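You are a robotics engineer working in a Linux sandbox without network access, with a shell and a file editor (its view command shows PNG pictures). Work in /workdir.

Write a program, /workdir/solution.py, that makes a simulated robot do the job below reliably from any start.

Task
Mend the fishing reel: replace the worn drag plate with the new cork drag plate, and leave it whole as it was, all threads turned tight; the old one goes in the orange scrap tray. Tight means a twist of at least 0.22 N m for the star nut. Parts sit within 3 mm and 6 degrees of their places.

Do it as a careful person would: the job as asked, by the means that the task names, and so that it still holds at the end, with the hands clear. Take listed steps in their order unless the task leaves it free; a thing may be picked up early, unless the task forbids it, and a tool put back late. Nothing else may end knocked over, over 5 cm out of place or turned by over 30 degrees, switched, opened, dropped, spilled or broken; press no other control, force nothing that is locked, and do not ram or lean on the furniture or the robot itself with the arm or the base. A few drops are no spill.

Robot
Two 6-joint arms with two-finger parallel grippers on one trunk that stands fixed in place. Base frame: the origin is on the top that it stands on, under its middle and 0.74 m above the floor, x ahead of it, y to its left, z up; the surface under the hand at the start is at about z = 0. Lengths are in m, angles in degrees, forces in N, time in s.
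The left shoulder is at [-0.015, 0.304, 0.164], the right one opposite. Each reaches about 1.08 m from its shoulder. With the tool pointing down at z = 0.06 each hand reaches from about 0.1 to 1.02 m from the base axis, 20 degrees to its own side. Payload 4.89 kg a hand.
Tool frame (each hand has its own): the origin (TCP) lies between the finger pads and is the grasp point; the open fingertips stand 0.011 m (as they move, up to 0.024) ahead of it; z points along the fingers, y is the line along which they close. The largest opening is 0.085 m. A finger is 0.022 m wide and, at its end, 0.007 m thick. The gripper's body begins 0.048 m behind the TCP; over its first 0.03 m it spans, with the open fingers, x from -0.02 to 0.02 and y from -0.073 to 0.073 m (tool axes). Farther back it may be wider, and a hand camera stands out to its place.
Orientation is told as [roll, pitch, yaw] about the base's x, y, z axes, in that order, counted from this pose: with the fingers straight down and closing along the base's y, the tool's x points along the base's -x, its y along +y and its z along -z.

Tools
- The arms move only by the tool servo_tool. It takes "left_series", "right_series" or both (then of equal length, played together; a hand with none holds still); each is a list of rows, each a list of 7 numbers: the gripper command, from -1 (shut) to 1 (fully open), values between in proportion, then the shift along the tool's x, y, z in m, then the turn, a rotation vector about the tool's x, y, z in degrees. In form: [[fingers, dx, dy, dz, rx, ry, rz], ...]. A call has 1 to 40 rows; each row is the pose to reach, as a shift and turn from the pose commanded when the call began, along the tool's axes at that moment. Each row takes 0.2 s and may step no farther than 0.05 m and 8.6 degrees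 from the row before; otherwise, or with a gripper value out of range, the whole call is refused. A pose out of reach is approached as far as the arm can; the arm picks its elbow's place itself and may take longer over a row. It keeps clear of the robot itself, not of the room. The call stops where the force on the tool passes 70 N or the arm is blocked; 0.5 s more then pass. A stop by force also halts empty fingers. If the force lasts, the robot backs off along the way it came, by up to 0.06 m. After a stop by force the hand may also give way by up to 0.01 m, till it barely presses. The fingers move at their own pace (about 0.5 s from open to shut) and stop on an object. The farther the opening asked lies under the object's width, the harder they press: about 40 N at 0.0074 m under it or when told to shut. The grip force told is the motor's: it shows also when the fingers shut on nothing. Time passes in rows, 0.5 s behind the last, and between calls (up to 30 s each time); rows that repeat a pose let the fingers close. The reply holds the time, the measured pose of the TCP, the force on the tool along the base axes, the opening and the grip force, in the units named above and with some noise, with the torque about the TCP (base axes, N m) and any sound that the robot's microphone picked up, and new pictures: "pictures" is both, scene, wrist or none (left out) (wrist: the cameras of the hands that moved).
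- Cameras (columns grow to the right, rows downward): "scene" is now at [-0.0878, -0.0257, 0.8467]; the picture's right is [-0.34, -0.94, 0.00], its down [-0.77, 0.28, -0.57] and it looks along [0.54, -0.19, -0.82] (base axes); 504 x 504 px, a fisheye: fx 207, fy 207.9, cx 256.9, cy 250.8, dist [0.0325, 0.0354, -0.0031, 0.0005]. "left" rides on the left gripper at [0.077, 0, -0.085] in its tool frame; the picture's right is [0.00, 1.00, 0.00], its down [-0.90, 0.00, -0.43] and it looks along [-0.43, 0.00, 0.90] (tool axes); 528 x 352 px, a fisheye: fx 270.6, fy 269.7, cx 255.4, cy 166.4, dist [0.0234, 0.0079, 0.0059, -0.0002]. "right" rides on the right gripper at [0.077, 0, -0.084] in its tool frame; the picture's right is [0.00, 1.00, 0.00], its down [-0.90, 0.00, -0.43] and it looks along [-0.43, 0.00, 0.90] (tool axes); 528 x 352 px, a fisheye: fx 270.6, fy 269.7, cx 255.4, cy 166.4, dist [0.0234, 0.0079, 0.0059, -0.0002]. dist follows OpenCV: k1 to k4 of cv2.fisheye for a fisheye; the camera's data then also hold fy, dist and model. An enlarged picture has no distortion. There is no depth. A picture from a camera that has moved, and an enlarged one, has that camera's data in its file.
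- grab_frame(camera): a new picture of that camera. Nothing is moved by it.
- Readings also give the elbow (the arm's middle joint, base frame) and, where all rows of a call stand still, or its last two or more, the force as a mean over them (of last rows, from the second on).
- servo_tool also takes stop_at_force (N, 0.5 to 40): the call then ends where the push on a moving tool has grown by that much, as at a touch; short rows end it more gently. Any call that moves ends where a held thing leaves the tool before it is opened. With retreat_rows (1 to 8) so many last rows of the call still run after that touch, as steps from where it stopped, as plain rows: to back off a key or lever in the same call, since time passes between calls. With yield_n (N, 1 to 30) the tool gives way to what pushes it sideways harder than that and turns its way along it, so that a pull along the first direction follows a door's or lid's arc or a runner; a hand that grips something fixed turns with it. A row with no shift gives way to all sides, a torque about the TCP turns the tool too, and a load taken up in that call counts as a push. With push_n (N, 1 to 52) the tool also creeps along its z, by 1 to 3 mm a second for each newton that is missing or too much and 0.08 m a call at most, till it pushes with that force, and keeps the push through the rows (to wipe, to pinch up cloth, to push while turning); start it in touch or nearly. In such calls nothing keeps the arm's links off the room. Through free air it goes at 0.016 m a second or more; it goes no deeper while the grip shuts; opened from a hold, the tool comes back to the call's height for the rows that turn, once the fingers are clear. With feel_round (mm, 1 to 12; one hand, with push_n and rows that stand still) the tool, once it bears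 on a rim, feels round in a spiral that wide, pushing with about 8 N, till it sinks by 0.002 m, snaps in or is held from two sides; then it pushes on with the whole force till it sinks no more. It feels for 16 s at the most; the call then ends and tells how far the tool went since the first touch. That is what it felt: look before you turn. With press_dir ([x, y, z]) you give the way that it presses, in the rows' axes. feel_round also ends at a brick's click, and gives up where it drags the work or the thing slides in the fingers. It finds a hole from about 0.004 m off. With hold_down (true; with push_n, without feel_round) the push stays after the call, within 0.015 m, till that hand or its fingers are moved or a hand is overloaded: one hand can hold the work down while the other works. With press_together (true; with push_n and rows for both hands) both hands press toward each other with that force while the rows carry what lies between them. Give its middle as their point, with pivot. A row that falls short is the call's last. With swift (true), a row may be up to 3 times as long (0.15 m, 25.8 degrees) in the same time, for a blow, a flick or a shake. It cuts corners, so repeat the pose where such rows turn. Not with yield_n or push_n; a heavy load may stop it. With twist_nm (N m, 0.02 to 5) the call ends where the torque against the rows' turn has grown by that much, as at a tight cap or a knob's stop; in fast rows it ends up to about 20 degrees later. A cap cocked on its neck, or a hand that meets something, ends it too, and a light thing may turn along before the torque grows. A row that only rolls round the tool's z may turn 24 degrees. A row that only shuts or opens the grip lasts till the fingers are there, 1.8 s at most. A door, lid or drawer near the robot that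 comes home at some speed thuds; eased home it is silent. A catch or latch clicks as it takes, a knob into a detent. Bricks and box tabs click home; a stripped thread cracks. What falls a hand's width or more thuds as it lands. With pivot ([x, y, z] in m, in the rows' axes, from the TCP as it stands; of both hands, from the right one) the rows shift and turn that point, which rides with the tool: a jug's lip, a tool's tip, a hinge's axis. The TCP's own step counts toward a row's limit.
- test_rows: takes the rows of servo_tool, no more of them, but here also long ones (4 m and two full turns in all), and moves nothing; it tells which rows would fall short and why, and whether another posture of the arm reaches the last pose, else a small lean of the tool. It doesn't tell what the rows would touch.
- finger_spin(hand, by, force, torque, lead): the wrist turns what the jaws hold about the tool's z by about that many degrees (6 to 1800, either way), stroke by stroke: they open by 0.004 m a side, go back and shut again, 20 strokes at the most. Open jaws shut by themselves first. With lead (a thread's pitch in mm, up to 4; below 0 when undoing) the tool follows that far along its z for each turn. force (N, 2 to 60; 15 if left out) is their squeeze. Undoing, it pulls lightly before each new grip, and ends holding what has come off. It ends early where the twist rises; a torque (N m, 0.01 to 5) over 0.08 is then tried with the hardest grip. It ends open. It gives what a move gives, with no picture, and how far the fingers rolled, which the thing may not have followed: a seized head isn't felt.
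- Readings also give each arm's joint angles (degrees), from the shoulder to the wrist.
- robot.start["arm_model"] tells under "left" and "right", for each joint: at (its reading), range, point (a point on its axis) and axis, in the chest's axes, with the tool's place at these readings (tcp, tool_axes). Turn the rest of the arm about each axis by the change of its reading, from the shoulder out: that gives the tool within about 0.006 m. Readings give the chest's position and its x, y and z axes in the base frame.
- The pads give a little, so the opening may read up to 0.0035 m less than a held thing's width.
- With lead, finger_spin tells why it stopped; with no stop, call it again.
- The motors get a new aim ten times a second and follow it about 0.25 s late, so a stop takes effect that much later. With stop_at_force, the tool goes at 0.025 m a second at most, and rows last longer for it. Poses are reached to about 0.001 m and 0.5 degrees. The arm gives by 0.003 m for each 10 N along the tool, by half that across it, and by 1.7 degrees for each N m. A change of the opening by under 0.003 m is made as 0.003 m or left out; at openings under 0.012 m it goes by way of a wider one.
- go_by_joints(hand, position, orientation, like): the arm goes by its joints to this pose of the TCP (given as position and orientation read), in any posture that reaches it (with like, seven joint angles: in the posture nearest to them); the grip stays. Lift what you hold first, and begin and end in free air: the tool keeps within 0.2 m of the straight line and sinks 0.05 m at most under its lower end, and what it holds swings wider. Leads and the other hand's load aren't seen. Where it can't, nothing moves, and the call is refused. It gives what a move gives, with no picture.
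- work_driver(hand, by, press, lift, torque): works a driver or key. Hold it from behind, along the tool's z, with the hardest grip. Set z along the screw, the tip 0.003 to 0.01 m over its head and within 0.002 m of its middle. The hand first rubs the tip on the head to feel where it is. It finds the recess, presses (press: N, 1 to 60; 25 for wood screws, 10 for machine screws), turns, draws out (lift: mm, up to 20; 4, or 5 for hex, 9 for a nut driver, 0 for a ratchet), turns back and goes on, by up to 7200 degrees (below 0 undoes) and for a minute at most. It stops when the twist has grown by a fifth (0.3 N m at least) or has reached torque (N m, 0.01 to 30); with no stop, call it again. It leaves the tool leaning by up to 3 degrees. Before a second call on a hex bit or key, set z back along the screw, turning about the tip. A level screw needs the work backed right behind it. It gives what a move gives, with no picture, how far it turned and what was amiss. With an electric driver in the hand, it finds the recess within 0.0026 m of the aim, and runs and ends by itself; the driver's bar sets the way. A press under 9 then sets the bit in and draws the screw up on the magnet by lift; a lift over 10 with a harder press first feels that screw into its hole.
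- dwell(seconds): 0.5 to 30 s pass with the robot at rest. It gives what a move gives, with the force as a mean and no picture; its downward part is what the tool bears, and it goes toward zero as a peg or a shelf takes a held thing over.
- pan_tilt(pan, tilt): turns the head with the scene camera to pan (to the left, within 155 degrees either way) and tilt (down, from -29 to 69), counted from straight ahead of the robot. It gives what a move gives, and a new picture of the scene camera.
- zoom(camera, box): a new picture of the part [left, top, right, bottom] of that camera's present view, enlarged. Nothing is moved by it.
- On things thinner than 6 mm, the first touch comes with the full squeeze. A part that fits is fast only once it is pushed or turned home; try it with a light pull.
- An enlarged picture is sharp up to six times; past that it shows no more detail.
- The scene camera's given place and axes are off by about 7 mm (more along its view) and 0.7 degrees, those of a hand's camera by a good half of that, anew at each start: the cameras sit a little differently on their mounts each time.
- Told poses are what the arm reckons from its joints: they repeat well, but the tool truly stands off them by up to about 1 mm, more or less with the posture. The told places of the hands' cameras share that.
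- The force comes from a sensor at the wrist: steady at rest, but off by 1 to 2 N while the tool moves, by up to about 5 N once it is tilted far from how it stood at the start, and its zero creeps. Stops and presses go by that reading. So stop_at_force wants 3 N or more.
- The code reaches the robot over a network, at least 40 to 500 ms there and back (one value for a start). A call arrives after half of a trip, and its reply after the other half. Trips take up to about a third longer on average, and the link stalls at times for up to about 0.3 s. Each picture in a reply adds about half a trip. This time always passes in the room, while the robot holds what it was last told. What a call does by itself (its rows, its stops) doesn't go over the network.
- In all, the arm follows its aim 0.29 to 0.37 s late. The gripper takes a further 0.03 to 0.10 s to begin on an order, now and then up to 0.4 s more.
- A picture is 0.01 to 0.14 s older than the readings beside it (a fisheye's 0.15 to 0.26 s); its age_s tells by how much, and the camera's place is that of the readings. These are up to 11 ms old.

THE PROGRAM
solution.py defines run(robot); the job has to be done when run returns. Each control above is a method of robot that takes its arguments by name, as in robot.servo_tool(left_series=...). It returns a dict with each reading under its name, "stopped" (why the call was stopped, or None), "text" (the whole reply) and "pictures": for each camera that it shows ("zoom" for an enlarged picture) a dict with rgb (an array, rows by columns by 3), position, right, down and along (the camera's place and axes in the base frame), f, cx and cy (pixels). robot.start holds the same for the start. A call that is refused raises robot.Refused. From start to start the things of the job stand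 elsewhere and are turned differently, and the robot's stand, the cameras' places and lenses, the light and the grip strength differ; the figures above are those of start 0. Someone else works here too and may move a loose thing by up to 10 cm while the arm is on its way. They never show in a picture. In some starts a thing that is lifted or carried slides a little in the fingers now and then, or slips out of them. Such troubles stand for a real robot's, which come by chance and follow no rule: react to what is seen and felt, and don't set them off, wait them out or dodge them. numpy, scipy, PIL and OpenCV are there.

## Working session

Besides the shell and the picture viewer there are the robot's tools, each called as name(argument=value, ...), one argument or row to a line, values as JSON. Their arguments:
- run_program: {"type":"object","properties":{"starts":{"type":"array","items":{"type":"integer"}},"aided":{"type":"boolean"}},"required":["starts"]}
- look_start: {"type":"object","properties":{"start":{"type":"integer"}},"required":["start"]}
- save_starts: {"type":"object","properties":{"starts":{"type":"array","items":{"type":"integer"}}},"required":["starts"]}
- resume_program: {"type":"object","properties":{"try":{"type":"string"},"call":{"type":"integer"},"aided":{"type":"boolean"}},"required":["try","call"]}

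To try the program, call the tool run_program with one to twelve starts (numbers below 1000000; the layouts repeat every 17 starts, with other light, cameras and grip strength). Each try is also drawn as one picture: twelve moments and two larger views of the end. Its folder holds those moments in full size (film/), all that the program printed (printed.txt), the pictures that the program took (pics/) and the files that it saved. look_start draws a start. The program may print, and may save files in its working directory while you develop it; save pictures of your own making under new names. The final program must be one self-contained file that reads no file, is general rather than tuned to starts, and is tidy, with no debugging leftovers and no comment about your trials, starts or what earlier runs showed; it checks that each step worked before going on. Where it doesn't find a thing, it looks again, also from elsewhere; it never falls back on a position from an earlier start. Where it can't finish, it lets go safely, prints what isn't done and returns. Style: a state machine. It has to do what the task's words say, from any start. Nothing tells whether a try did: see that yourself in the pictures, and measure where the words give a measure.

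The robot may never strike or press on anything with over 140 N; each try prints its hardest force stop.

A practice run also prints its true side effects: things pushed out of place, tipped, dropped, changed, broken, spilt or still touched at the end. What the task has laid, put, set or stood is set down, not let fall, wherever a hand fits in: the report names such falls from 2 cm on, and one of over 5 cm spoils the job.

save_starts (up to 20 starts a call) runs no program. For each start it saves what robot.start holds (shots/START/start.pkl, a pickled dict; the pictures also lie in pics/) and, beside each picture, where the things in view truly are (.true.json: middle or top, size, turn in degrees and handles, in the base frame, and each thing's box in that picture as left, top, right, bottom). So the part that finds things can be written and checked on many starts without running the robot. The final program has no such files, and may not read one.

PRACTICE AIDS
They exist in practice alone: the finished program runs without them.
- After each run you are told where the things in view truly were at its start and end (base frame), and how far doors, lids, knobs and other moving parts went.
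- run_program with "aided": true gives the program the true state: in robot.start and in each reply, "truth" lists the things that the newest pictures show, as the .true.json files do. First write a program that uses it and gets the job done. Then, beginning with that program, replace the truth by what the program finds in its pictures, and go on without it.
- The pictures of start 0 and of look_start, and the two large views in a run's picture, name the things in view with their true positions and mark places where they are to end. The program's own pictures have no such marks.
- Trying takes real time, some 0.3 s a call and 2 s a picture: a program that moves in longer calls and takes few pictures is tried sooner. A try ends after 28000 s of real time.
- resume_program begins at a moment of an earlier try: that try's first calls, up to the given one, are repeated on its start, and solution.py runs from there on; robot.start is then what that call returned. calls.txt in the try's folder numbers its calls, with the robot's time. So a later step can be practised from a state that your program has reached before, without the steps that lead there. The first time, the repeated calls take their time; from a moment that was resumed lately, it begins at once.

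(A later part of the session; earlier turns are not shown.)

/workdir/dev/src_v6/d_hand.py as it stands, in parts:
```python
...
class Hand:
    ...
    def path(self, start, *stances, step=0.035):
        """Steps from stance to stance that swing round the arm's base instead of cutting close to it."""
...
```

run_program(
  starts=[90015,90016,90017,90018,90019,90020,90021,90022,90023,90024,90025,90026],
)

```text
start 90015: the program ran to its end; ended at 457 s after 240 calls; force stops 0; side effects: none; picture: runs/049_start90015/film.png
truly, at the start (base frame, m): new cork drag plate middle [0.234, -0.204, 0.005], turned 114.0 degrees; reel spool middle [0.18, -0.102, 0.072], turned -45.0 degrees; star nut middle [0.18, -0.102, 0.109], turned -45.0 degrees; scrap top [0.364, -0.412, 0.004], turned -47.0 degrees; reel leaflet middle [0.37, 0.003, 0.133], turned -47.0 degrees; blue fishing line spool middle [0.742, -0.191, 0.011], turned -45.0 degrees; orange scrap tray middle [0.364, -0.412, 0.01], turned -47.0 degrees
truly, at the end (base frame, m): new cork drag plate middle [0.18, -0.102, 0.045], turned 142.0 degrees; reel spool middle [0.18, -0.102, 0.072], turned -45.0 degrees; brass collar middle [0.181, -0.102, 0.097], turned -44.0 degrees; star nut middle [0.18, -0.102, 0.109], turned -176.0 degrees; worn drag plate middle [0.365, -0.413, 0.009], turned -144.0 degrees; scrap top [0.364, -0.412, 0.004], turned -47.0 degrees; reel leaflet middle [0.37, 0.003, 0.133], turned -47.0 degrees
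Done: the cork plate is in, the star nut is tight and the worn plate lies in the tray.

start 90016: the program ran to its end; ended at 513 s after 247 calls; force stops 0; side effects: none; picture: runs/049_start90016/film.png
truly, at the start (base frame, m): new cork drag plate middle [0.166, -0.323, 0.005], turned 158.0 degrees; reel spool middle [0.251, -0.173, 0.072], turned -45.0 degrees; brass collar middle [0.251, -0.173, 0.097], turned -45.0 degrees; star nut middle [0.251, -0.173, 0.109], turned -45.0 degrees; scrap top [0.473, -0.453, 0.004], turned -31.0 degrees; reel leaflet middle [0.427, 0.029, 0.133], turned -34.0 degrees; orange scrap tray middle [0.473, -0.453, 0.01], turned -31.0 degrees
truly, at the end (base frame, m): new cork drag plate middle [0.25, -0.173, 0.045], turned -172.0 degrees; reel spool middle [0.251, -0.173, 0.072], turned -45.0 degrees; brass collar middle [0.252, -0.174, 0.097], turned -45.0 degrees; star nut middle [0.251, -0.173, 0.109], turned 148.0 degrees; worn drag plate middle [0.473, -0.453, 0.009], turned -104.0 degrees; scrap top [0.473, -0.453, 0.004], turned -31.0 degrees; reel leaflet middle [0.427, 0.029, 0.133], turned -34.0 degrees
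Done: the cork plate is in, the star nut is tight and the worn plate lies in the tray.

start 90017: the program ran to its end; ended at 419 s after 242 calls; force stops 0; side effects: none; picture: runs/049_start90017/film.png
truly, at the start (base frame, m): new cork drag plate middle [0.21, -0.312, 0.005], turned -141.0 degrees; reel spool middle [0.251, -0.173, 0.072], turned -45.0 degrees; brass collar middle [0.251, -0.173, 0.097], turned -45.0 degrees; star nut middle [0.251, -0.173, 0.109], turned -45.0 degrees; scrap top [0.45, -0.386, 0.004], turned -51.0 degrees; reel leaflet middle [0.472, 0.055, 0.133], turned -31.0 degrees; blue fishing line spool middle [0.813, -0.262, 0.011], turned -45.0 degrees; orange scrap tray middle [0.45, -0.386, 0.01], turned -51.0 degrees
truly, at the end (base frame, m): new cork drag plate middle [0.251, -0.173, 0.045], turned -112.0 degrees; reel spool middle [0.251, -0.173, 0.072], turned -45.0 degrees; brass collar middle [0.251, -0.173, 0.097], turned -45.0 degrees; star nut middle [0.251, -0.173, 0.109], turned 156.0 degrees; worn drag plate middle [0.451, -0.388, 0.009], turned -90.0 degrees; scrap top [0.45, -0.386, 0.004], turned -51.0 degrees; reel leaflet middle [0.472, 0.055, 0.133], turned -31.0 degrees; orange scrap tray middle [0.45, -0.386, 0.01], turned -51.0 degrees
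Done: the cork plate is in, the star nut is tight and the worn plate lies in the tray.

start 90018: the program ran to its end; ended at 433 s after 244 calls; force stops 0; side effects: none; picture: runs/049_start90018/film.png
truly, at the start (base frame, m): new cork drag plate middle [0.242, -0.333, 0.005], turned -58.0 degrees; reel spool middle [0.251, -0.173, 0.072], turned -45.0 degrees; brass collar middle [0.251, -0.173, 0.097], turned -45.0 degrees; star nut middle [0.251, -0.173, 0.109], turned -45.0 degrees; scrap top [0.566, -0.314, 0.004], turned -30.0 degrees; reel leaflet middle [0.511, 0.038, 0.133], turned -46.0 degrees; orange scrap tray middle [0.566, -0.314, 0.01], turned -30.0 degrees
truly, at the end (base frame, m): new cork drag plate middle [0.251, -0.174, 0.045], turned -29.0 degrees; reel spool middle [0.251, -0.173, 0.072], turned -45.0 degrees; brass collar middle [0.252, -0.173, 0.097], turned -45.0 degrees; star nut middle [0.251, -0.173, 0.109], turned 151.0 degrees; worn drag plate middle [0.569, -0.314, 0.009], turned -105.0 degrees; scrap top [0.566, -0.314, 0.004], turned -30.0 degrees; reel leaflet middle [0.511, 0.038, 0.133], turned -46.0 degrees
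Done: the cork plate is in, the star nut is tight and the worn plate lies in the tray.

start 90019: the program ran to its end; ended at 458 s after 266 calls; force stops 0; side effects: none; picture: runs/049_start90019/film.png
truly, at the start (base frame, m): new cork drag plate middle [0.074, -0.278, 0.005], turned -114.0 degrees; reel spool middle [0.18, -0.102, 0.072], turned -45.0 degrees; brass collar middle [0.18, -0.102, 0.097], turned -45.0 degrees; star nut middle [0.18, -0.102, 0.109], turned -45.0 degrees; scrap top [0.307, -0.201, 0.004], turned -89.0 degrees; reel leaflet middle [0.39, 0.008, 0.133], turned -42.0 degrees
truly, at the end (base frame, m): new cork drag plate middle [0.18, -0.103, 0.045], turned -114.0 degrees; reel spool middle [0.181, -0.102, 0.072], turned -45.0 degrees; brass collar middle [0.181, -0.102, 0.097], turned -47.0 degrees; star nut middle [0.18, -0.102, 0.109], turned -176.0 degrees; worn drag plate middle [0.307, -0.201, 0.009], turned -75.0 degrees; scrap top [0.307, -0.201, 0.004], turned -89.0 degrees; reel leaflet middle [0.39, 0.008, 0.133], turned -42.0 degrees; orange scrap tray middle [0.307, -0.201, 0.01], turned -89.0 degrees
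Done: the cork plate is in, the star nut is tight and the worn plate lies in the tray.

start 90020: the program ran to its end; ended at 571 s after 311 calls; force stops 0; side effects: none; picture: runs/049_start90020/film.png
truly, at the start (base frame, m): new cork drag plate middle [0.209, -0.178, 0.005], turned 154.0 degrees; reel spool middle [0.18, -0.102, 0.072], turned -45.0 degrees; star nut middle [0.18, -0.102, 0.109], turned -45.0 degrees; scrap top [0.332, -0.334, 0.004], turned -157.0 degrees; reel leaflet middle [0.362, 0.034, 0.133], turned -50.0 degrees; orange scrap tray middle [0.332, -0.334, 0.01], turned -157.0 degrees
truly, at the end (base frame, m): new cork drag plate middle [0.18, -0.103, 0.045], turned 175.0 degrees; reel spool middle [0.18, -0.102, 0.072], turned -45.0 degrees; brass collar middle [0.18, -0.102, 0.097], turned -45.0 degrees; star nut middle [0.18, -0.102, 0.109], turned 178.0 degrees; worn drag plate middle [0.333, -0.335, 0.009], turned -105.0 degrees; scrap top [0.332, -0.334, 0.004], turned -157.0 degrees; reel leaflet middle [0.362, 0.034, 0.133], turned -50.0 degrees; orange scrap tray middle [0.332, -0.334, 0.01], turned -157.0 degrees
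Done: the cork plate is in, the star nut is tight and the worn plate lies in the tray.

start 90021: the program ran to its end; ended at 515 s after 241 calls; force stops 0; side effects: none; picture: runs/049_start90021/film.png
truly, at the start (base frame, m): new cork drag plate middle [0.255, -0.245, 0.005], turned -8.0 degrees; reel spool middle [0.305, -0.1, 0.072], turned -90.0 degrees; brass collar middle [0.305, -0.1, 0.097], turned -90.0 degrees; star nut middle [0.305, -0.1, 0.109], turned -90.0 degrees; scrap top [0.425, -0.448, 0.004], turned -85.0 degrees; reel leaflet middle [0.616, -0.102, 0.133], turned -103.0 degrees; orange scrap tray middle [0.425, -0.448, 0.01], turned -85.0 degrees; blue fishing line spool middle [0.64, -0.56, 0.011], turned -90.0 degrees
truly, at the end (base frame, m): new cork drag plate middle [0.304, -0.1, 0.045], turned 7.0 degrees; reel spool middle [0.305, -0.099, 0.072], turned -90.0 degrees; brass collar middle [0.305, -0.1, 0.097], turned -91.0 degrees; star nut middle [0.305, -0.1, 0.109], turned 105.0 degrees; worn drag plate middle [0.424, -0.449, 0.009], turned -146.0 degrees; scrap top [0.425, -0.448, 0.004], turned -85.0 degrees; reel leaflet middle [0.616, -0.102, 0.133], turned -103.0 degrees
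Done: the cork plate is in, the star nut is tight and the worn plate lies in the tray.

start 90022: the program ran to its end; ended at 489 s after 329 calls; force stops 0; side effects: none; picture: runs/049_start90022/film.png
truly, at the start (base frame, m): new cork drag plate middle [0.182, -0.325, 0.005], turned 142.0 degrees; reel spool middle [0.251, -0.173, 0.072], turned -45.0 degrees; brass collar middle [0.251, -0.173, 0.097], turned -45.0 degrees; star nut middle [0.251, -0.173, 0.109], turned -45.0 degrees; scrap top [0.461, -0.292, 0.004], turned -129.0 degrees; reel leaflet middle [0.529, -0.001, 0.133], turned -43.0 degrees; orange scrap tray middle [0.461, -0.292, 0.01], turned -129.0 degrees
truly, at the end (base frame, m): new cork drag plate middle [0.251, -0.173, 0.045], turned 173.0 degrees; reel spool middle [0.251, -0.173, 0.072], turned -43.0 degrees; brass collar middle [0.251, -0.173, 0.097], turned -44.0 degrees; star nut middle [0.251, -0.173, 0.109], turned 151.0 degrees; worn drag plate middle [0.463, -0.293, 0.009], turned -131.0 degrees; scrap top [0.461, -0.292, 0.004], turned -129.0 degrees; orange scrap tray middle [0.461, -0.292, 0.01], turned -129.0 degrees; reel leaflet middle [0.529, -0.001, 0.133], turned -43.0 degrees
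Done: the cork plate is in, the star nut is tight and the worn plate lies in the tray.

start 90023: the program ran to its end; ended at 429 s after 241 calls; force stops 0; side effects: none; picture: runs/049_start90023/film.png
truly, at the start (base frame, m): new cork drag plate middle [0.091, -0.048, 0.005], turned -162.0 degrees; reel spool middle [0.18, -0.102, 0.072], turned -45.0 degrees; brass collar middle [0.18, -0.102, 0.097], turned -45.0 degrees; star nut middle [0.18, -0.102, 0.109], turned -45.0 degrees; scrap top [0.262, -0.331, 0.004], turned 47.0 degrees; reel leaflet middle [0.308, 0.075, 0.133], turned -36.0 degrees; orange scrap tray middle [0.262, -0.331, 0.01], turned 47.0 degrees
truly, at the end (base frame, m): new cork drag plate middle [0.18, -0.102, 0.045], turned -176.0 degrees; reel spool middle [0.18, -0.102, 0.072], turned -45.0 degrees; brass collar middle [0.181, -0.102, 0.097], turned -44.0 degrees; star nut middle [0.18, -0.102, 0.109], turned -180.0 degrees; worn drag plate middle [0.263, -0.332, 0.009], turned -150.0 degrees; scrap top [0.262, -0.331, 0.004], turned 47.0 degrees; reel leaflet middle [0.308, 0.075, 0.133], turned -36.0 degrees; orange scrap tray middle [0.262, -0.331, 0.01], turned 47.0 degrees
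Done: the cork plate is in, the star nut is tight and the worn plate lies in the tray.

start 90024: the program ran to its end; ended at 422 s after 242 calls; force stops 0; side effects: none; picture: runs/049_start90024/film.png
truly, at the start (base frame, m): new cork drag plate middle [0.239, -0.23, 0.005], turned -173.0 degrees; reel spool middle [0.305, -0.15, 0.072], turned -90.0 degrees; brass collar middle [0.305, -0.15, 0.097], turned -90.0 degrees; star nut middle [0.305, -0.15, 0.109], turned -90.0 degrees; scrap top [0.369, -0.412, 0.004], turned -152.0 degrees; reel leaflet middle [0.639, -0.18, 0.133], turned -89.0 degrees; blue fishing line spool middle [0.64, -0.61, 0.011], turned -90.0 degrees; orange scrap tray middle [0.369, -0.412, 0.01], turned -152.0 degrees
truly, at the end (base frame, m): new cork drag plate middle [0.305, -0.151, 0.045], turned -158.0 degrees; reel spool middle [0.305, -0.15, 0.072], turned -90.0 degrees; brass collar middle [0.305, -0.15, 0.097], turned -90.0 degrees; star nut middle [0.305, -0.15, 0.109], turned 89.0 degrees; worn drag plate middle [0.37, -0.414, 0.009], turned -135.0 degrees; scrap top [0.369, -0.412, 0.004], turned -152.0 degrees; reel leaflet middle [0.639, -0.18, 0.133], turned -89.0 degrees; orange scrap tray middle [0.369, -0.412, 0.01], turned -152.0 degrees
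Done: the cork plate is in, the star nut is tight and the worn plate lies in the tray.

start 90025: the program ran to its end; ended at 400 s after 243 calls; force stops 0; side effects: none; picture: runs/049_start90025/film.png
truly, at the start (base frame, m): new cork drag plate middle [0.355, -0.026, 0.005], turned 111.0 degrees; reel spool middle [0.305, -0.15, 0.072], turned -90.0 degrees; brass collar middle [0.305, -0.15, 0.097], turned -90.0 degrees; star nut middle [0.305, -0.15, 0.109], turned -90.0 degrees; scrap top [0.251, -0.287, 0.004], turned 172.0 degrees; reel leaflet middle [0.588, -0.167, 0.133], turned -99.0 degrees; orange scrap tray middle [0.251, -0.287, 0.01], turned 172.0 degrees
truly, at the end (base frame, m): new cork drag plate middle [0.305, -0.15, 0.045], turned 95.0 degrees; reel spool middle [0.306, -0.15, 0.072], turned -90.0 degrees; brass collar middle [0.305, -0.15, 0.097], turned -90.0 degrees; star nut middle [0.305, -0.15, 0.109], turned 92.0 degrees; worn drag plate middle [0.252, -0.288, 0.009], turned -120.0 degrees; scrap top [0.251, -0.287, 0.004], turned 172.0 degrees; orange scrap tray middle [0.251, -0.287, 0.01], turned 172.0 degrees; reel leaflet middle [0.588, -0.167, 0.133], turned -99.0 degrees
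Done: the cork plate is in, the star nut is tight and the worn plate lies in the tray.

start 90026: the program ran to its end; ended at 456 s after 247 calls; force stops 0; side effects: none; picture: runs/049_start90026/film.png
truly, at the start (base frame, m): new cork drag plate middle [0.166, -0.28, 0.005], turned 26.0 degrees; reel spool middle [0.251, -0.173, 0.072], turned -45.0 degrees; brass collar middle [0.251, -0.173, 0.097], turned -45.0 degrees; star nut middle [0.251, -0.173, 0.109], turned -45.0 degrees; scrap top [0.245, -0.386, 0.004], turned 151.0 degrees; reel leaflet middle [0.508, 0.049, 0.133], turned -48.0 degrees
truly, at the end (base frame, m): new cork drag plate middle [0.251, -0.174, 0.045], turned 26.0 degrees; reel spool middle [0.251, -0.173, 0.072], turned -45.0 degrees; brass collar middle [0.251, -0.174, 0.097], turned -45.0 degrees; star nut middle [0.251, -0.173, 0.109], turned 152.0 degrees; worn drag plate middle [0.246, -0.388, 0.009], turned -106.0 degrees; scrap top [0.245, -0.386, 0.004], turned 151.0 degrees; orange scrap tray middle [0.245, -0.386, 0.01], turned 151.0 degrees; reel leaflet middle [0.508, 0.049, 0.133], turned -48.0 degrees
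Done: the cork plate is in, the star nut is tight and the worn plate lies in the tray.
```

```bash
cd /workdir && python - <<'E'
import difflib,glob,re
def seq(d):
    return [l.split() for l in open(f'{d}/calls.txt')]
ref=seq('runs/048_start90004')
for d in sorted(glob.glob('runs/04[89]_start*')):
    s=seq(d)
    sm=difflib.SequenceMatcher(None,[r[-1] for r in ref],[r[-1] for r in s],autojunk=False)
    out=[]
    for op,a,b,c,e in sm.get_opcodes():
        if op!='equal':
            extra=[r[-1] for r in s[c:e] if r[-1]!='test_rows']
            less=[r[-1] for r in ref[a:b] if r[-1]!='test_rows']
            if len(extra)-len(less)>=2:
                out.append(f"ref{a} calls {c+1}-{e} t {s[c][1]}-{s[e-1][1]} +{len(extra)-len(less)} grabs {extra.count('grab_frame')}")
    print(d[5:],len(s),'grabs',sum(r[-1]=='grab_frame' for r in s),'|',' ; '.join(out))
E
sed -n 1078,1132p solution.py; sed -n 1151,1674p solution.py
```

```text
048_start90003 243 grabs 4 | ref177 calls 178-179 t 303.9-305.7 +2 grabs 0
048_start90004 241 grabs 4 | 
048_start90005 272 grabs 7 | ref130 calls 131-162 t 241.5-280.5 +16 grabs 3
048_start90006 241 grabs 4 | 
048_start90007 272 grabs 7 | ref154 calls 155-174 t 256.8-276.7 +14 grabs 3 ; ref159 calls 180-189 t 309.3-319.8 +9 grabs 0
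048_start90008 264 grabs 7 | ref132 calls 133-155 t 254.5-288.5 +16 grabs 3
048_start90009 244 grabs 4 | 
048_start90010 266 grabs 7 | ref181 calls 185-207 t 294.1-334.6 +16 grabs 3
048_start90011 268 grabs 7 | ref188 calls 189-216 t 291.3-335.7 +21 grabs 3
048_start90012 242 grabs 4 | 
048_start90013 243 grabs 4 | ref132 calls 133-135 t 224.5-225.9 +2 grabs 0 ; ref176 calls 180-181 t 287.9-287.9 +2 grabs 0
048_start90014 242 grabs 4 | 
049_start90015 240 grabs 4 | 
049_start90016 247 grabs 4 | ref176 calls 180-183 t 359.1-361.5 +4 grabs 0
049_start90017 242 grabs 4 | 
049_start90018 244 grabs 4 | ref132 calls 133-135 t 236.1-237.4 +2 grabs 0
049_start90019 266 grabs 7 | ref164 calls 168-190 t 277.6-310.8 +16 grabs 3
049_start90020 311 grabs 10 | ref137 calls 138-178 t 247.7-308.8 +32 grabs 3 ; ref147 calls 189-216 t 324.0-386.5 +21 grabs 3
049_start90021 241 grabs 4 | 
049_start90022 329 grabs 7 | ref86 calls 87-98 t 165.4-179.0 +10 grabs 0 ; ref130 calls 143-154 t 238.9-243.4 +2 grabs 0 ; ref164 calls 189-253 t 290.1-342.0 +26 grabs 3
049_start90023 241 grabs 4 | 
049_start90024 242 grabs 4 | 
049_start90025 243 grabs 4 | ref132 calls 133-135 t 217.4-218.8 +2 grabs 0
049_start90026 247 grabs 4 | ref132 calls 133-138 t 244.9-247.4 +2 grabs 0
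    def feel_hold(self):
        if self.hand.opening < self.hold.part.width / 2:
            raise Slipped

    def check_hold(self):
        """Measure how far the part has slid down or up in the fingers; tell whether it shows there, lying level."""
        self.feel_hold()
        hold, part, stance = self.hold, self.hold.part, self.hand.stance
        pose = self.see(part, hold.place(stance), [0.01 * Z, 0.0007 * stance.axes[:, 1]])
        if pose is not None:
            turn = part.turn(stance.yaw - pose.yaw - hold.yaw)
            self.hold = replace(hold, offset=(pose.place - stance.place) @ stance.axes, yaw=hold.yaw + turn)
        return pose is not None

    def examine(self, part, point):
        """Look closely at a point from several sides: how well the part shows near it, and its pose."""
        views = [self.hand.look_at(point, part.radius + 0.035) for _ in self.viewpoints(point, 0.18 + part.radius)]
        return locate(views, part, point, 0.03) if len(views) > 1 else (0, None)

    def ruled_out(self, part, place):
        """Whether the part's middle can't be there, a look-alike lies there or grips there keep failing."""
        point = np.array([[*place, 0]])
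        return (place[2] > highest_rest(place, self.reel) or place[0] < REAR or self.out_of_bounds(point)
                or clearance(point, self.fixtures()) <= 0
                or any('brass' in part.colours and other.colours[-1] == 'brass'
                       and np.linalg.norm(place - pose.place) < other.radius for other, pose in self.parts(part))
                or sum(np.linalg.norm(place - grip.place) < part.radius + 0.015 for grip in self.failed_grips) > 2)

    def candidates(self, views, part, near):
        return [place for place in likely_places(views, part, near, self.reel) if not self.ruled_out(part, place)]

    def search(self, part, near):
        """Look round for a loose part, first about the point near; its pose, or None.

        The longer the search lasts, the poorer a match will do, as the part may be half hidden.
        """
        around = [self.hand.base + radius * heading(angle) for radius in (0.28, 0.58) for angle in (-20, 20, 55, 90)]
        tried, best, enough = [], (0, None), part.match
        for middle in [at_height(near, 0), *sorted(around, key=lambda point: span(point, near))]:
            views = [self.hand.look() for _ in self.viewpoints(middle, 0.3)]
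            places = self.candidates(views, part, near) if len(views) > 1 else []
            fresh = [place for place in places if all(span(place, other) > 0.025 for other in tried)]
            for place in fresh[:2]:
                tried.append(place)
                score, pose = self.examine(part, place)
                if score > best[0] and not self.ruled_out(part, pose.points(part.face[1] / 2 * Z)):
                    best = score, pose
                if best[0] > enough:
                    return best[1]
            enough = max(0.92 * enough, 0.65 * part.match)
            if best[0] > enough:
                return best[1]
        return None

    def measure_tray(self):
class Job(Cell):
    """The state machine. Each state does one step, checks it and returns the state that follows."""

    def __init__(self, robot):
        super().__init__(robot)
        self.calibrated = False
        self.part = NUT             # the part being dealt with
        self.threaded = True        # the nut is on its thread
        self.tight = False          # and has been tightened on the mended reel
        self.nut_inverted = False   # its thread only takes with the right face up
        self.speckle = 0.0          # how plainly the new plate has shown its cork face
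        self.askew = False          # the top part of the stack has to be put on afresh
        self.scrapped = False
        self.setbacks = 0

    def run(self):
        state = self.survey
        try:
            while state:
                try:
                    state = state()
                except Slipped:
                    self.setback(f'the {self.part.name} keeps getting lost')
                    state = self.recover
                except Bumped:
                    self.setback('the hand keeps being stopped', weight=12)
                    state = self.back_off
        except (Stuck, self.robot.Refused) as trouble:
            self.give_up(trouble)

    def setback(self, why, weight=1):
        self.setbacks += weight
        if self.setbacks > 40:
            raise Stuck(why)

    def arrive(self, stances, **options):
        index = self.travel(stances, **options)
        if index is None:
            raise Stuck(f'there is no clear way to handle the {self.part.name}')
        return index

    def rise(self):
        self.hand.go(self.hand.aim.moved(HOVER * Z))

    # getting to know the table

    def survey(self):
        hand, left = self.hand, self.left
        left.go(left.aim.at(max(left.aim.place[2], 0.45)), replace(left.aim, place=OUT_OF_THE_WAY))
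        self.robot.pan_tilt(pan=-20, tilt=58)
        self.overview = View(self.robot.zoom(camera='scene', box=[150, 135, 365, 350])['pictures']['zoom'])
        self.wide_shots = []
        for outlook in OUTLOOKS:
            hand.go(hand.aim.at(max(hand.aim.place[2], outlook.place[2])), outlook)
            self.wide_shots.append((hand.look().lens, hand.stance))
            views = self.wide_views()
            if len(views) > 2 and (reel := find_reel(views)) and self.map_table():
                foot_behind = heading(reel.yaw + 90) @ (self.leaflet.place - reel.place) > 0
                self.reel = Pose(reel.place, reel.yaw + (0 if foot_behind else 180))
                places = self.candidates(views[1:], CORK, reel.place)[:4]
                if cork := next(filter(None, (self.see_lying(CORK, place) for place in places)), None):
                    self.lying[CORK] = cork
                return self.calibrate
        raise Stuck('the reel, the tray and the leaflet were not all found')

    def calibrate(self):
        """Find the spindle's axis and the camera's true place on the hand by looking at the spool from all round."""
        hand, shots = self.hand, []
        middle = hand.arm_bearing(self.reel.place) + wrap(3 * self.setbacks, 80)
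        for turn, z, lean in ((0, 0.21, 0), (-120, 0.145, 0), (0, 0.15, 20), (120, 0.145, 0)):
            if self.travel([Stance(at_height(self.reel.place, z), middle + turn, lean)]) is not None:
                hand.rest()
                shots.append((hand.look_at(self.seat(SPOOL).place + DOT_HEIGHT * Z, 0.064).lens, hand.stance))
        fit_depth(hand, shots, self.reel)
        for _ in range(2):
            self.reel, misfit = fit_mount(hand, shots, self.reel)
        if misfit > 0.0004:
            self.setback('the spool could not be measured', weight=7)
            hand.mount_error = np.zeros(6)
            return self.survey
        self.map_table()
        self.calibrated = True
        return self.decide

    def decide(self):
        if self.askew or WORN in self.stack:
            self.part = self.stack[-1]
            return self.unscrew if self.threaded else self.take_off
        if not self.scrapped:
            self.part = WORN
            return self.fetch
        if self.stack != MENDED:
            self.part = MENDED[len(self.stack)]
            return self.fetch
        self.part = NUT
        return self.finish if self.tight else self.screw

    # taking hold

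    def release(self, spare=SPARE):
        self.hold = None
        self.hand.set_fingers(self.part.width + spare)

    def approach(self, poses, holds, **options):
        """Stop short of the best of these holds on the part, in one of these poses; that hold and pose, or None."""
        def worth_trying(hold, pose):
            stance = hold.at(pose)
            return (-42 < stance.lean < 57 and abs(stance.roll) < (70 if hold.roll else 30)
                    and not any(stance.near(failed, 0.015, 25) for failed in self.failed_grips))

        choices = [choice for choice in product(holds, poses) if worth_trying(*choice)]
        index = self.travel([hold.at(pose) for hold, pose in choices], behind=HOVER, toward=self.part, **options)
        return None if index is None else choices[index]

    def grip(self, hold, pose):
        """Come in on the part along the fingers and shut them; tell whether they hold it."""
        hand, stance = self.hand, hold.at(pose)
        stance = replace(stance, yaw=hand.aim.yaw + wrap(stance.yaw - hand.aim.yaw))
        along = stance.axes[:, 2]
        hand.settle(stance.moved(along * (along @ (hand.aim.place - stance.place))))
        hand.probe(stance.place - hand.aim.place, 2 * TOUCH)
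        if along @ (stance.place - hand.stance.place) < 0.003 and self.shut(hold, pose.place):
            return True
        self.let_go(f'the {self.part.name} could not be gripped')
        return False

    def pick_up(self, hold, pose):
        """Grip a loose part and draw it back the way the fingers came, or up the spindle; tell whether it came."""
        if not self.grip(hold, pose):
            return False
        if self.draw_off() if span(pose.place, self.reel.place) < 0.01 else self.withdraw():
            del self.lying[self.part]
            return True
        self.let_go(f'the {self.part.name} is caught')
        return False

    def withdraw(self):
        return not self.hand.probe(-HOVER * self.hand.aim.axes[:, 2], 3 * TOUCH)

    def let_go(self, why):
        """Open the fingers and draw them back from something that has not worked."""
        self.release()
        self.withdraw()
        self.setback(why)

    def shut(self, hold, place):
        self.hand.set_fingers(0)
        if hold.roll:
            self.hold = rim_hold(hold.yaw, np.copysign(90, hold.roll))
            return self.hand.opening > DOT_HEIGHT - 0.004
        now = self.hand.stance
        self.hold = replace(hold, offset=(place - now.place) @ now.axes * (1, 0, 1))
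        return abs(self.hand.opening - self.part.width) < 0.004

    def grip_on_spindle(self, wound=None):
        part = self.part
        self.release()
        pose = self.seat(part)
        for _ in range(2):
            choice = self.approach([pose], plan_holds(part, [25 if part in (WORN, CORK) else 0]), wound=wound)
            if choice is None:
                raise Stuck(f'there is no clear way to the {part.name}')
            seen = self.see_on_spindle(part)
            if seen is None:
                raise Slipped
            turn = part.turn(seen.yaw - pose.yaw)
            height = seen.place[2] if seen.place[2] > part.seat + 0.003 else part.seat
            pose = Pose(at_height(pose.place, height), pose.yaw + turn)
            if abs(turn) < 5:
                break
        return self.grip(choice[0], pose)

    # the star nut

    def regrip_nut(self, z, sense):
        """Let go of the nut, wind the wrist back by whole arms against the sense of turning, and grip it again."""
        hand, hold, place = self.hand, plan_hold(NUT, 0, 0), at_height(self.reel.place, z)
        self.release()
        hand.spin(-sense * 60 * ((sense * hand.winding + WRIST_RANGE + 3) // 60), pitch=0)
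        hand.settle(hold.upright(place, hand.aim.yaw))
        if not self.shut(hold, place):
            raise Slipped

    def turn_nut(self, sense, **options):
        """One stroke to the end of the wrist's range; tell how far the nut rose and whether a twist ended it."""
        hand, yaw = self.hand, self.hand.stance.yaw
        stopped = hand.spin(sense * WRIST_RANGE - hand.winding, **options)
        return (hand.stance.yaw - yaw) / 360 * PITCH, stopped

    def unscrew(self):
        if not self.grip_on_spindle(wound=WRIST_RANGE):
            return self.decide
        z = self.held_place()[2]
        for _ in range(14):
            z = min(z + self.turn_nut(-1, twist_nm=1.5)[0], THREAD_START + 0.001)
            if z > THREAD_START - 0.002 and not self.hand.probe(0.004 * Z, TOUCH):
                self.threaded = False
                return self.lift_off
            self.regrip_nut(z, -1)
        raise Stuck('the star nut does not come off')

    def start_thread(self):
        """Turn the nut under a light push until it holds against a light pull; its height then, or None."""
        hand = self.hand
        for _ in range(3):
            z = self.held_place()[2]
            rise, _ = self.turn_nut(1, step=12, twist_nm=0.15, push_n=TOUCH)
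            self.nut_inverted = self.held_place()[2] < LOW_NUT
            if hand.probe(0.004 * Z, TOUCH):
                self.threaded, self.nut_inverted = True, False
                return (z if z < LOW_NUT else THREAD_START) + rise
            if self.nut_inverted:
                break
            hand.probe(-0.006 * Z, TOUCH)
            self.regrip_nut(THREAD_START, 1)
        return None

    def screw(self):
        if not self.hold and not self.grip_on_spindle(wound=-WRIST_RANGE):
            return self.decide
        z, snags = self.held_place()[2] if self.threaded else self.start_thread(), 0
        if z is None:
            self.setback('the thread of the star nut does not take')
            return self.lift_off
        while snags < 4:
            self.regrip_nut(max(z, NUT.seat), 1)
            rise, stopped = self.turn_nut(1, step=12, twist_nm=0.15)
            z += rise
            if stopped and z < NUT.seat + 0.0015 and self.tighten():
                self.tight = True
                self.release()
                self.rise()
                return self.finish
            snags += stopped and rise > -0.0002 or z < NUT.seat - 0.002
        self.askew = True
        self.let_go('the star nut does not run down its thread')
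        return self.decide

    def tighten(self):
        """Turn on in small steps until the twist is well past what is asked; tell whether it got there."""
        hand, twists = self.hand, [0, 0]
        for step in range(14):
            if hand.winding > WRIST_RANGE + 3:
                self.regrip_nut(NUT.seat, 1)
            hand.spin(4)
            twists.append(hand.reading('ft_torque')[2])
            if np.median(twists[-3:]) >= TIGHT:
                return True
            if step >= 5 and max(twists[-3:]) < 0.1:
                break
        return False

    # off the spindle

    def take_off(self):
        if self.part is WORN:
            self.measure_tray()
        return self.lift_off if self.grip_on_spindle() else self.decide

    def draw_off(self):
        """Lift the held part clear of the spindle; tell whether it came."""
        for force in [TOUCH] if self.part is NUT else [3 * TOUCH] * 4:
            caught = self.hand.probe((OVER_SPINDLE - self.held_place()[2]) * Z, force)
            self.feel_hold()
            if not caught:
                return True
        return False

    def lift_off(self):
        if not self.draw_off():
            self.threaded = self.part is NUT
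            self.let_go(f'the {self.part.name} does not come off the spindle')
            return self.decide
        self.check_hold()
        if self.held_place()[2] < OVER_SPINDLE - 0.003:
            self.draw_off()
        self.stack.pop()
        self.askew = False
        return self.scrap if self.part is WORN else self.park

    def set_down(self, spot):
        """Lower the part onto the spot and let go; False if there is no way.

        Where the tool can't lean so far as to bring the part level, it leans enough for it to tip onto its underside.
        """
        hand, hold, stances = self.hand, self.hold, []
        eased = replace(hold, lean=min(hold.lean, max(50, hold.lean - 65)), roll=0.6 * hold.roll)
        for yaw in ALL_YAWS:
            stance = eased.upright(spot, yaw)
            stances.append(stance.moved((spot[2] - lowest(self.balls(stance))) * Z))
        if self.travel(stances, above=HOVER) is None:
            return False
        if not hand.probe(-(HOVER + 0.008) * Z, TOUCH):
            self.rise()
            return False
        self.lying[self.part] = Pose(at_height(self.held_place(), spot[2]), hand.stance.yaw - hold.yaw)
        self.release(0.05 if hold.roll else SPARE)
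        if hold.roll:
            hand.go(hand.aim.moved(-0.05 * hand.aim.axes[:, 2]))
        self.rise()
        return True

    def look_again(self):
        """Measure the part where it should lie; tell whether it lies flat there."""
        known = self.lying[self.part]
        if pose := self.see_lying(self.part, known.place):
            self.lying[self.part] = self.same_way_round(pose, known.yaw)
        return pose is not None

    def same_way_round(self, pose, yaw):
        return replace(pose, yaw=yaw + self.part.turn(pose.yaw - yaw))

    def park(self):
        tried = []
        for spot in self.free_spots(self.part):
            if all(span(spot, other) > 0.05 for other in tried):
                tried.append(spot)
                if not self.set_down(spot):
                    continue
                if self.look_again():
                    return self.decide
                self.bare[np.linalg.norm(flat_grid(BENCH, BENCH_HALF, CELL) - spot, axis=-1) < 0.01] = 0
                raise Slipped
        raise Stuck(f'there is no room for the {self.part.name}')

    def scrap(self):
        floor = self.tray.place + TRAY_FLOOR * Z
        if not any(self.set_down(floor + aside * heading(bearing(floor - self.hand.base))) for aside in (0, 0.02)):
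            self.setback('the worn plate does not go into the tray')
            return self.park
        place = self.lying[WORN].place
        pose = self.lying[WORN] if self.look_again() else self.examine(WORN, place)[1]
        self.measure_tray()
        self.scrapped = pose is not None and self.in_tray(pose.place, 0.02) and pose.place[2] < TRAY_HEIGHT
        if not self.scrapped:
            raise Slipped
        return self.decide

    # onto the spindle

    def fetch(self):
        """Pick up a part that lies flat."""
        part = self.part
        if part not in self.lying:
            return self.recover
        known = self.lying[part]
        self.release()
        leans = {WORN: (25, 35), CORK: (0, 15, 25, 35)}.get(part, (0,))
        choice = self.approach([known], plan_holds(part, leans), wound=-WRIST_RANGE if part is NUT else 0)
        if choice is None:
            return self.rescue
        if not self.look_again():
            raise Slipped
        if span(self.lying[part].place, known.place) > 0.005:
            return self.fetch
        if self.on_wrong_face():
            return self.turn_over
        if not self.pick_up(choice[0], self.lying[part]):
            return self.fetch
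        if part is WORN:
            return self.scrap
        if not self.check_hold():
            self.setback(f'the {part.name} does not sit straight in the fingers')
            return self.park
        return self.put_on

    def on_wrong_face(self):
        if self.part is CORK:
            place = self.lying[CORK].place
            now = speckle(self.hand.look_at(place + CORK.height * Z, CORK.radius + 0.004), place)
            self.speckle = max(self.speckle, now)
            return now < 0.45 * self.speckle
        return self.part is NUT and self.nut_inverted

    def turn_over(self):
        """Take the part with the tool leaning far one way, to put it down leaning the other way."""
        part = self.part
        self.setback(f'the {part.name} keeps lying upside down')
        choice = self.approach([self.lying[part]], plan_holds(part, [-40], range(30, 360, 60) if part is NUT else None))
        if choice is None:
            return self.rescue
        if not self.pick_up(*choice):
            return self.fetch
        self.hold, self.nut_inverted = self.hold.overturned(), False
        return self.park

    def put_on(self):
        hold, part = self.hold, self.part
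        over = at_height(self.reel.place, OVER_SPINDLE)
        as_it_was = self.reel.yaw + hold.yaw
        if part not in (SPOOL, COLLAR) or self.travel([hold.upright(over, as_it_was)]) is None:
            self.arrive([hold.upright(over, yaw) for yaw in ([as_it_was + 180] if part is SPOOL else ALL_YAWS)],
                        wound=-WRIST_RANGE if part is NUT else None)
        if not self.check_hold() or not self.slide_down():
            self.setback(f'the {part.name} does not go on the spindle')
            self.draw_off()
            return self.park
        self.stack.append(part)
        if part is NUT:
            return self.screw
        self.release()
        self.rise()
        return self.check_seat

    def slide_down(self):
        """Centre the held part and lower it over the spindle to where it comes to rest; tell whether it got there."""
        hand, part = self.hand, self.part
        turn = part.turn(self.reel.yaw + self.hold.yaw - hand.aim.yaw) if part is SPOOL else 0
        hand.settle(self.hold.upright(at_height(self.reel.place, OVER_SPINDLE), hand.aim.yaw + turn))
        rest = THREAD_START if part is NUT else part.seat
        for attempt in range(4):
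            way = self.held_place()[2] - rest + 0.003
            if abs(self.hold.lean) < 20:
                way = min(way, hand.aim.place[2] + PALM - SPINDLE_TOP - 0.001)
            if not hand.probe(-way * Z, TOUCH * (1 + attempt / 2)):
                return True
            if self.held_place()[2] > rest + 0.0015 and not self.check_hold():
                break
            if self.held_place()[2] < rest + (0.0015 if part is NUT else 0.003):
                return True
            if self.held_place()[2] > THREAD_START:
                hand.feel_for_hole()
        return False

    def check_seat(self):
        pose = self.see_on_spindle(self.part)
        if pose is None:
            raise Slipped
        return self.judge_seat(pose)

    def judge_seat(self, pose):
        part = self.part
        is_turned = part is SPOOL and abs(wrap(pose.yaw - self.reel.yaw, 180)) > 4
        self.askew = part is not NUT and (is_turned or pose.place[2] > part.seat + 0.0035)
        if self.askew:
            self.setback(f'the {part.name} does not sit right')
        return self.decide

    # trouble

    def recover(self):
        """Find the part again after it has slipped or been moved."""
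        part, known = self.part, self.lying.pop(self.part, self.reel)
        near, yaw = (self.held_place(), self.hand.aim.yaw - self.hold.yaw) if self.hold else (known.place, known.yaw)
        self.stack = [other for other in self.stack if other is not part]
        self.askew = False
        self.release()
        self.rise()
        belongs = part is WORN or WORN in self.stack or self.scrapped and self.stack == MENDED[:MENDED.index(part)]
        if belongs and span(near, self.reel.place) < 0.08:
            self.stack.append(part)
            if self.face(self.seat(part).place, 0.17, unit(Z + 0.5 * heading(bearing(self.hand.base - near)))):
                if pose := self.see_on_spindle(part):
                    return self.judge_seat(pose)
            self.stack.pop()
        pose = self.search(part, near)
        if pose is None:
            raise Stuck(f'the {part.name} was not found')
        if belongs and pose.tilt < 8 and np.linalg.norm(pose.place - self.seat(part).place) < 0.004 and self.scrapped:
            self.stack.append(part)
            return self.judge_seat(pose)
        self.threaded &= part is not NUT
        self.lying[part] = self.same_way_round(pose, yaw)
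        flat = pose.tilt < 15 and pose.place[2] < TRAY_HEIGHT / 2 and self.look_again()
        in_the_way = span(pose.place, self.reel.place) < 0.06 + part.radius or self.in_tray(pose.place)
        return self.decide if flat and not in_the_way else self.rescue

    def rescue(self):
        """Pick up a part that leans, stands on edge or lies in a corner, to lay it flat in the open."""
        part, pose = self.part, self.lying[self.part]
        poses = [pose, pose.overturned(part.height)] if part.two_faced else [pose]
        for spare in (SPARE, SPARE / 2):
            self.release(spare)
            if choice := self.approach(poses, rescue_holds(part)):
                break
        else:
            raise Stuck(f'the {part.name} lies where the fingers cannot get at it')
        hold, pose = choice
        if self.pick_up(hold, pose):
            return self.scrap if part is WORN else self.park
        self.failed_grips.append(hold.at(pose))
        return self.recover

    def back_off(self):
        """After a bump: go up, and keep higher from now on."""
        self.clutter += 0.03
        carrying = self.hold and self.part not in self.stack
        if not carrying:
            self.release()
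        self.hand.probe(HOVER * Z, 5 * TOUCH)
        return self.survey if not self.calibrated else self.park if carrying else self.decide

    # the end

    def finish(self):
        pose = self.see_on_spindle(NUT)
        if pose is None or pose.place[2] > NUT.seat + 0.003:
            self.setback('the star nut is not down on the collar')
            self.tight, self.askew = False, True
            return self.decide
        self.hand.go(self.hand.aim.at(0.3))
        print('Done: the cork plate is in, the star nut is tight and the worn plate lies in the tray.')
        return None

    def give_up(self, trouble):
        """Put down what the hand carries, move it clear and tell what is left to do."""
        hand = self.hand
        try:
            if self.hold and self.part not in self.stack:
                if not any(self.set_down(spot) for spot in self.free_spots(self.part)[:200:40]):
                    hand.probe(-hand.aim.place[2] * Z, TOUCH)
        except (Slipped, Bumped, self.robot.Refused):
            pass
        self.release()
        self.withdraw()
        hand.probe(max(0.25 - hand.aim.place[2], 0.01) * Z, 5 * TOUCH)
        undone = [f'the {part.name} is not on the reel' for part in MENDED if part not in self.stack]
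        undone += ['the worn plate is not in the tray'] * (not self.scrapped)
        undone += ['the star nut has not been tightened'] * (not self.tight)
        print(f'Not done, because {trouble}: {"; ".join(undone)}.')


def run(robot):
    Job(robot).run()
```

```bash
cd /workdir && python - <<'E'
import glob,os
from PIL import Image, ImageDraw
cases=[('048_start90005',131,162),('048_start90007',155,190),('048_start90008',133,155),('048_start90010',185,207),('048_start90011',189,216),('049_start90019',168,190),('049_start90020',138,178),('049_start90020',189,216),('049_start90022',87,98),('049_start90022',189,253)]
for d,a,b in cases:
    calls=[l.split() for l in open(f'runs/{d}/calls.txt')]
    print(d,a,b,' '.join(f"{c[0]}:{c[-1][:4]}" for c in calls[a-14:a+8] if c[-1]!='test_rows'))
    print('   ',[os.path.basename(p)[:-4] for p in sorted(glob.glob(f'runs/{d}/pics/*.png'))][12:])
E
cat runs/048_start90005/pics/167_zoom.json
```

```text
048_start90005 131 162 118:serv 119:serv 120:zoom 122:serv 123:serv 124:serv 125:serv 126:zoom 128:serv 129:grab 137:serv 138:zoom 139:serv
    ['035_zoom', '093_zoom', '100_zoom', '104_zoom', '110_zoom', '117_zoom', '121_zoom', '127_zoom', '134_zoom', '137_right', '142_zoom', '148_zoom', '154_zoom', '157_right', '167_zoom', '171_right', '175_right', '178_right', '181_zoom', '184_zoom', '188_zoom', '189_zoom', '195_zoom', '197_zoom', '202_zoom', '205_zoom', '211_zoom', '215_zoom', '221_zoom', '224_zoom', '229_zoom', '234_zoom', '239_zoom', '242_zoom', '248_zoom', '252_zoom', '257_zoom', '260_zoom', '312_zoom']
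048_start90007 155 190 142:go_b 143:serv 144:serv 145:serv 146:zoom 147:serv 149:serv 150:zoom 151:go_b 152:serv 153:serv 154:serv 155:serv 156:serv 158:serv 159:grab 161:serv 162:grab
    ['035_zoom', '093_zoom', '100_zoom', '104_zoom', '110_zoom', '117_zoom', '121_zoom', '127_zoom', '134_zoom', '137_right', '142_zoom', '148_zoom', '154_zoom', '157_right', '161_zoom', '162_zoom', '167_zoom', '170_zoom', '176_zoom', '180_zoom', '190_right', '193_right', '196_right', '200_zoom', '203_zoom', '206_zoom', '207_zoom', '211_zoom', '216_zoom', '219_zoom', '223_zoom', '227_zoom', '231_zoom', '237_zoom', '240_zoom', '245_zoom', '249_zoom', '255_zoom', '258_zoom', '312_zoom']
048_start90008 133 155 120:zoom 122:serv 123:serv 124:serv 125:serv 126:zoom 128:serv 129:grab 131:serv 132:zoom 133:serv 135:serv 136:grab 138:serv 139:grab 141:serv
    ['035_zoom', '093_zoom', '100_zoom', '104_zoom', '110_zoom', '117_zoom', '122_zoom', '128_zoom', '134_zoom', '138_right', '142_zoom', '148_zoom', '154_zoom', '157_right', '161_zoom', '165_right', '168_right', '172_right', '175_zoom', '178_zoom', '181_zoom', '182_zoom', '186_zoom', '187_zoom', '193_zoom', '196_zoom', '201_zoom', '206_zoom', '211_zoom', '214_zoom', '220_zoom', '224_zoom', '229_zoom', '233_zoom', '238_zoom', '242_zoom', '248_zoom', '251_zoom', '303_zoom']
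048_start90010 185 207 172:serv 173:serv 174:serv 175:zoom 177:serv 178:zoom 179:go_b 180:serv 181:serv 182:serv 183:zoom 184:serv 186:serv 187:zoom 188:serv 190:serv 191:grab 193:serv
    ['035_zoom', '093_zoom', '100_zoom', '104_zoom', '110_zoom', '117_zoom', '121_zoom', '127_zoom', '134_zoom', '137_right', '142_zoom', '148_zoom', '154_zoom', '157_right', '164_zoom', '165_zoom', '170_zoom', '174_zoom', '179_zoom', '184_zoom', '189_zoom', '192_zoom', '198_zoom', '202_zoom', '208_zoom', '211_zoom', '216_zoom', '220_zoom', '225_right', '228_right', '231_right', '234_zoom', '237_zoom', '241_zoom', '242_zoom', '246_zoom', '251_zoom', '255_zoom', '306_zoom']
048_start90011 189 216 176:go_b 177:serv 178:serv 179:serv 180:zoom 181:serv 183:serv 184:zoom 185:go_b 186:serv 187:serv 188:serv 189:serv 190:serv 192:serv 193:grab 195:serv 196:grab
    ['035_zoom', '093_zoom', '100_zoom', '104_zoom', '110_zoom', '117_zoom', '121_zoom', '127_zoom', '134_zoom', '137_right', '142_zoom', '148_zoom', '154_zoom', '157_right', '161_zoom', '162_zoom', '167_zoom', '170_zoom', '176_zoom', '180_zoom', '186_zoom', '189_zoom', '194_zoom', '199_zoom', '204_zoom', '207_zoom', '213_zoom', '217_zoom', '227_right', '230_right', '233_right', '236_zoom', '239_zoom', '242_zoom', '243_zoom', '247_zoom', '252_zoom', '255_zoom', '307_zoom']
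049_start90019 168 190 155:serv 156:serv 157:serv 158:zoom 160:serv 161:zoom 162:go_b 163:serv 164:serv 165:serv 166:zoom 167:serv 169:serv 170:zoom 171:serv 173:serv 174:grab 176:serv
    ['034_zoom', '092_zoom', '099_zoom', '103_zoom', '109_zoom', '116_zoom', '120_zoom', '126_zoom', '133_zoom', '136_right', '141_zoom', '146_zoom', '153_zoom', '156_right', '163_zoom', '164_zoom', '169_zoom', '172_zoom', '178_zoom', '182_zoom', '188_zoom', '191_zoom', '197_zoom', '201_zoom', '205_right', '208_right', '212_right', '215_zoom', '218_zoom', '221_zoom', '222_zoom', '226_zoom', '231_zoom', '234_zoom', '240_zoom', '244_zoom', '250_zoom', '253_zoom', '305_zoom']
049_start90020 138 178 125:serv 126:zoom 128:serv 129:grab 131:serv 132:zoom 133:zoom 134:go_b 135:serv 136:serv 137:serv 138:serv 139:serv 141:serv 142:grab 144:serv 145:grab
    ['035_zoom', '092_zoom', '099_zoom', '104_zoom', '109_zoom', '116_zoom', '121_zoom', '127_zoom', '133_zoom', '137_right', '141_zoom', '147_zoom', '154_zoom', '157_right', '160_zoom', '161_zoom', '171_right', '174_right', '178_right', '181_zoom', '184_zoom', '187_zoom', '188_zoom', '202_zoom', '205_zoom', '206_zoom', '212_zoom', '215_zoom', '220_zoom', '225_zoom', '234_right', '237_right', '241_right', '244_zoom', '247_zoom', '250_zoom', '251_zoom', '255_zoom', '260_zoom', '263_zoom', '269_zoom', '273_zoom', '278_zoom', '282_zoom', '287_zoom', '291_zoom', '297_zoom', '300_zoom', '353_zoom']
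049_start90020 189 216 176:serv 177:serv 178:serv 179:zoom 181:serv 182:zoom 183:go_b 184:serv 185:serv 186:serv 187:zoom 188:serv 190:serv 191:zoom 192:go_b 193:serv 194:serv 195:serv 196:serv 197:serv
    ['035_zoom', '092_zoom', '099_zoom', '104_zoom', '109_zoom', '116_zoom', '121_zoom', '127_zoom', '133_zoom', '137_right', '141_zoom', '147_zoom', '154_zoom', '157_right', '160_zoom', '161_zoom', '171_right', '174_right', '178_right', '181_zoom', '184_zoom', '187_zoom', '188_zoom', '202_zoom', '205_zoom', '206_zoom', '212_zoom', '215_zoom', '220_zoom', '225_zoom', '234_right', '237_right', '241_right', '244_zoom', '247_zoom', '250_zoom', '251_zoom', '255_zoom', '260_zoom', '263_zoom', '269_zoom', '273_zoom', '278_zoom', '282_zoom', '287_zoom', '291_zoom', '297_zoom', '300_zoom', '353_zoom']
049_start90022 87 98 74:serv 75:serv 76:serv 77:serv 78:zoom 79:serv 81:serv 82:zoom 83:go_b 84:serv 85:serv 86:serv 87:serv 88:serv 90:serv 91:zoom 93:serv 94:zoom 95:go_b
    ['035_zoom', '092_zoom', '099_zoom', '104_zoom', '114_zoom', '117_zoom', '123_zoom', '130_zoom', '134_zoom', '140_zoom', '147_zoom', '150_right', '154_zoom', '160_zoom', '167_zoom', '170_right', '176_zoom', '186_zoom', '187_zoom', '192_zoom', '195_zoom', '201_zoom', '205_zoom', '211_zoom', '214_zoom', '220_zoom', '224_zoom', '228_right', '231_right', '235_right', '238_zoom', '241_zoom', '244_zoom', '245_zoom', '289_zoom', '292_zoom', '297_zoom', '300_zoom', '306_zoom', '310_zoom', '315_zoom', '319_zoom', '370_zoom']
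049_start90022 189 253 176:serv 177:serv 178:serv 179:zoom 181:serv 182:zoom 183:go_b 184:serv 185:serv 186:serv 187:zoom 188:serv 190:serv 191:zoom 192:serv 194:serv 195:grab 197:serv
    ['035_zoom', '092_zoom', '099_zoom', '104_zoom', '114_zoom', '117_zoom', '123_zoom', '130_zoom', '134_zoom', '140_zoom', '147_zoom', '150_right', '154_zoom', '160_zoom', '167_zoom', '170_right', '176_zoom', '186_zoom', '187_zoom', '192_zoom', '195_zoom', '201_zoom', '205_zoom', '211_zoom', '214_zoom', '220_zoom', '224_zoom', '228_right', '231_right', '235_right', '238_zoom', '241_zoom', '244_zoom', '245_zoom', '289_zoom', '292_zoom', '297_zoom', '300_zoom', '306_zoom', '310_zoom', '315_zoom', '319_zoom', '370_zoom']
{"position": [0.1925, -0.3211, 0.1612], "right": [-0.2633, 0.9647, -0.0028], "down": [0.9518, 0.2594, -0.1638], "along": [-0.1573, -0.0457, -0.9865], "f": 890.4, "cx": 267.1, "cy": 150.0, "age_s": 0.181}
```

```bash
cd /workdir && python - <<'E'
from PIL import Image, ImageDraw
rows=[('048_start90005',['157_right','167_zoom','171_right','181_zoom','184_zoom']),
('048_start90007',['176_zoom','180_zoom','190_right','200_zoom','203_zoom']),
('048_start90008',['157_right','161_zoom','165_right','175_zoom','178_zoom']),
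('048_start90010',['216_zoom','220_zoom','225_right','234_zoom','237_zoom']),
('048_start90011',['213_zoom','217_zoom','227_right','236_zoom','239_zoom']),
('049_start90019',['197_zoom','201_zoom','205_right','215_zoom','218_zoom']),
('049_start90020',['160_zoom','161_zoom','171_right','181_zoom','184_zoom']),
('049_start90020',['220_zoom','225_zoom','234_right','244_zoom','247_zoom']),
('049_start90022',['099_zoom','104_zoom','114_zoom','117_zoom','123_zoom']),
('049_start90022',['220_zoom','224_zoom','228_right','238_zoom','241_zoom'])]
W,H=300,190
for k in range(2):
    im=Image.new('RGB',(5*W,5*H))
    dr=ImageDraw.Draw(im)
    for r,(d,ps) in enumerate(rows[5*k:5*k+5]):
        for c,p in enumerate(ps):
            a=Image.open(f'runs/{d}/pics/{p}.png').convert('RGB'); a.thumbnail((W-2,H-2))
            im.paste(a,(c*W,r*H)); dr.rectangle([c*W,r*H,c*W+150,r*H+12],fill='black'); dr.text((c*W+2,r*H),d[9:]+' '+p,fill='yellow')
    im.save(f'pics/rec{k}.png')
E
```

```text
(no output)
```

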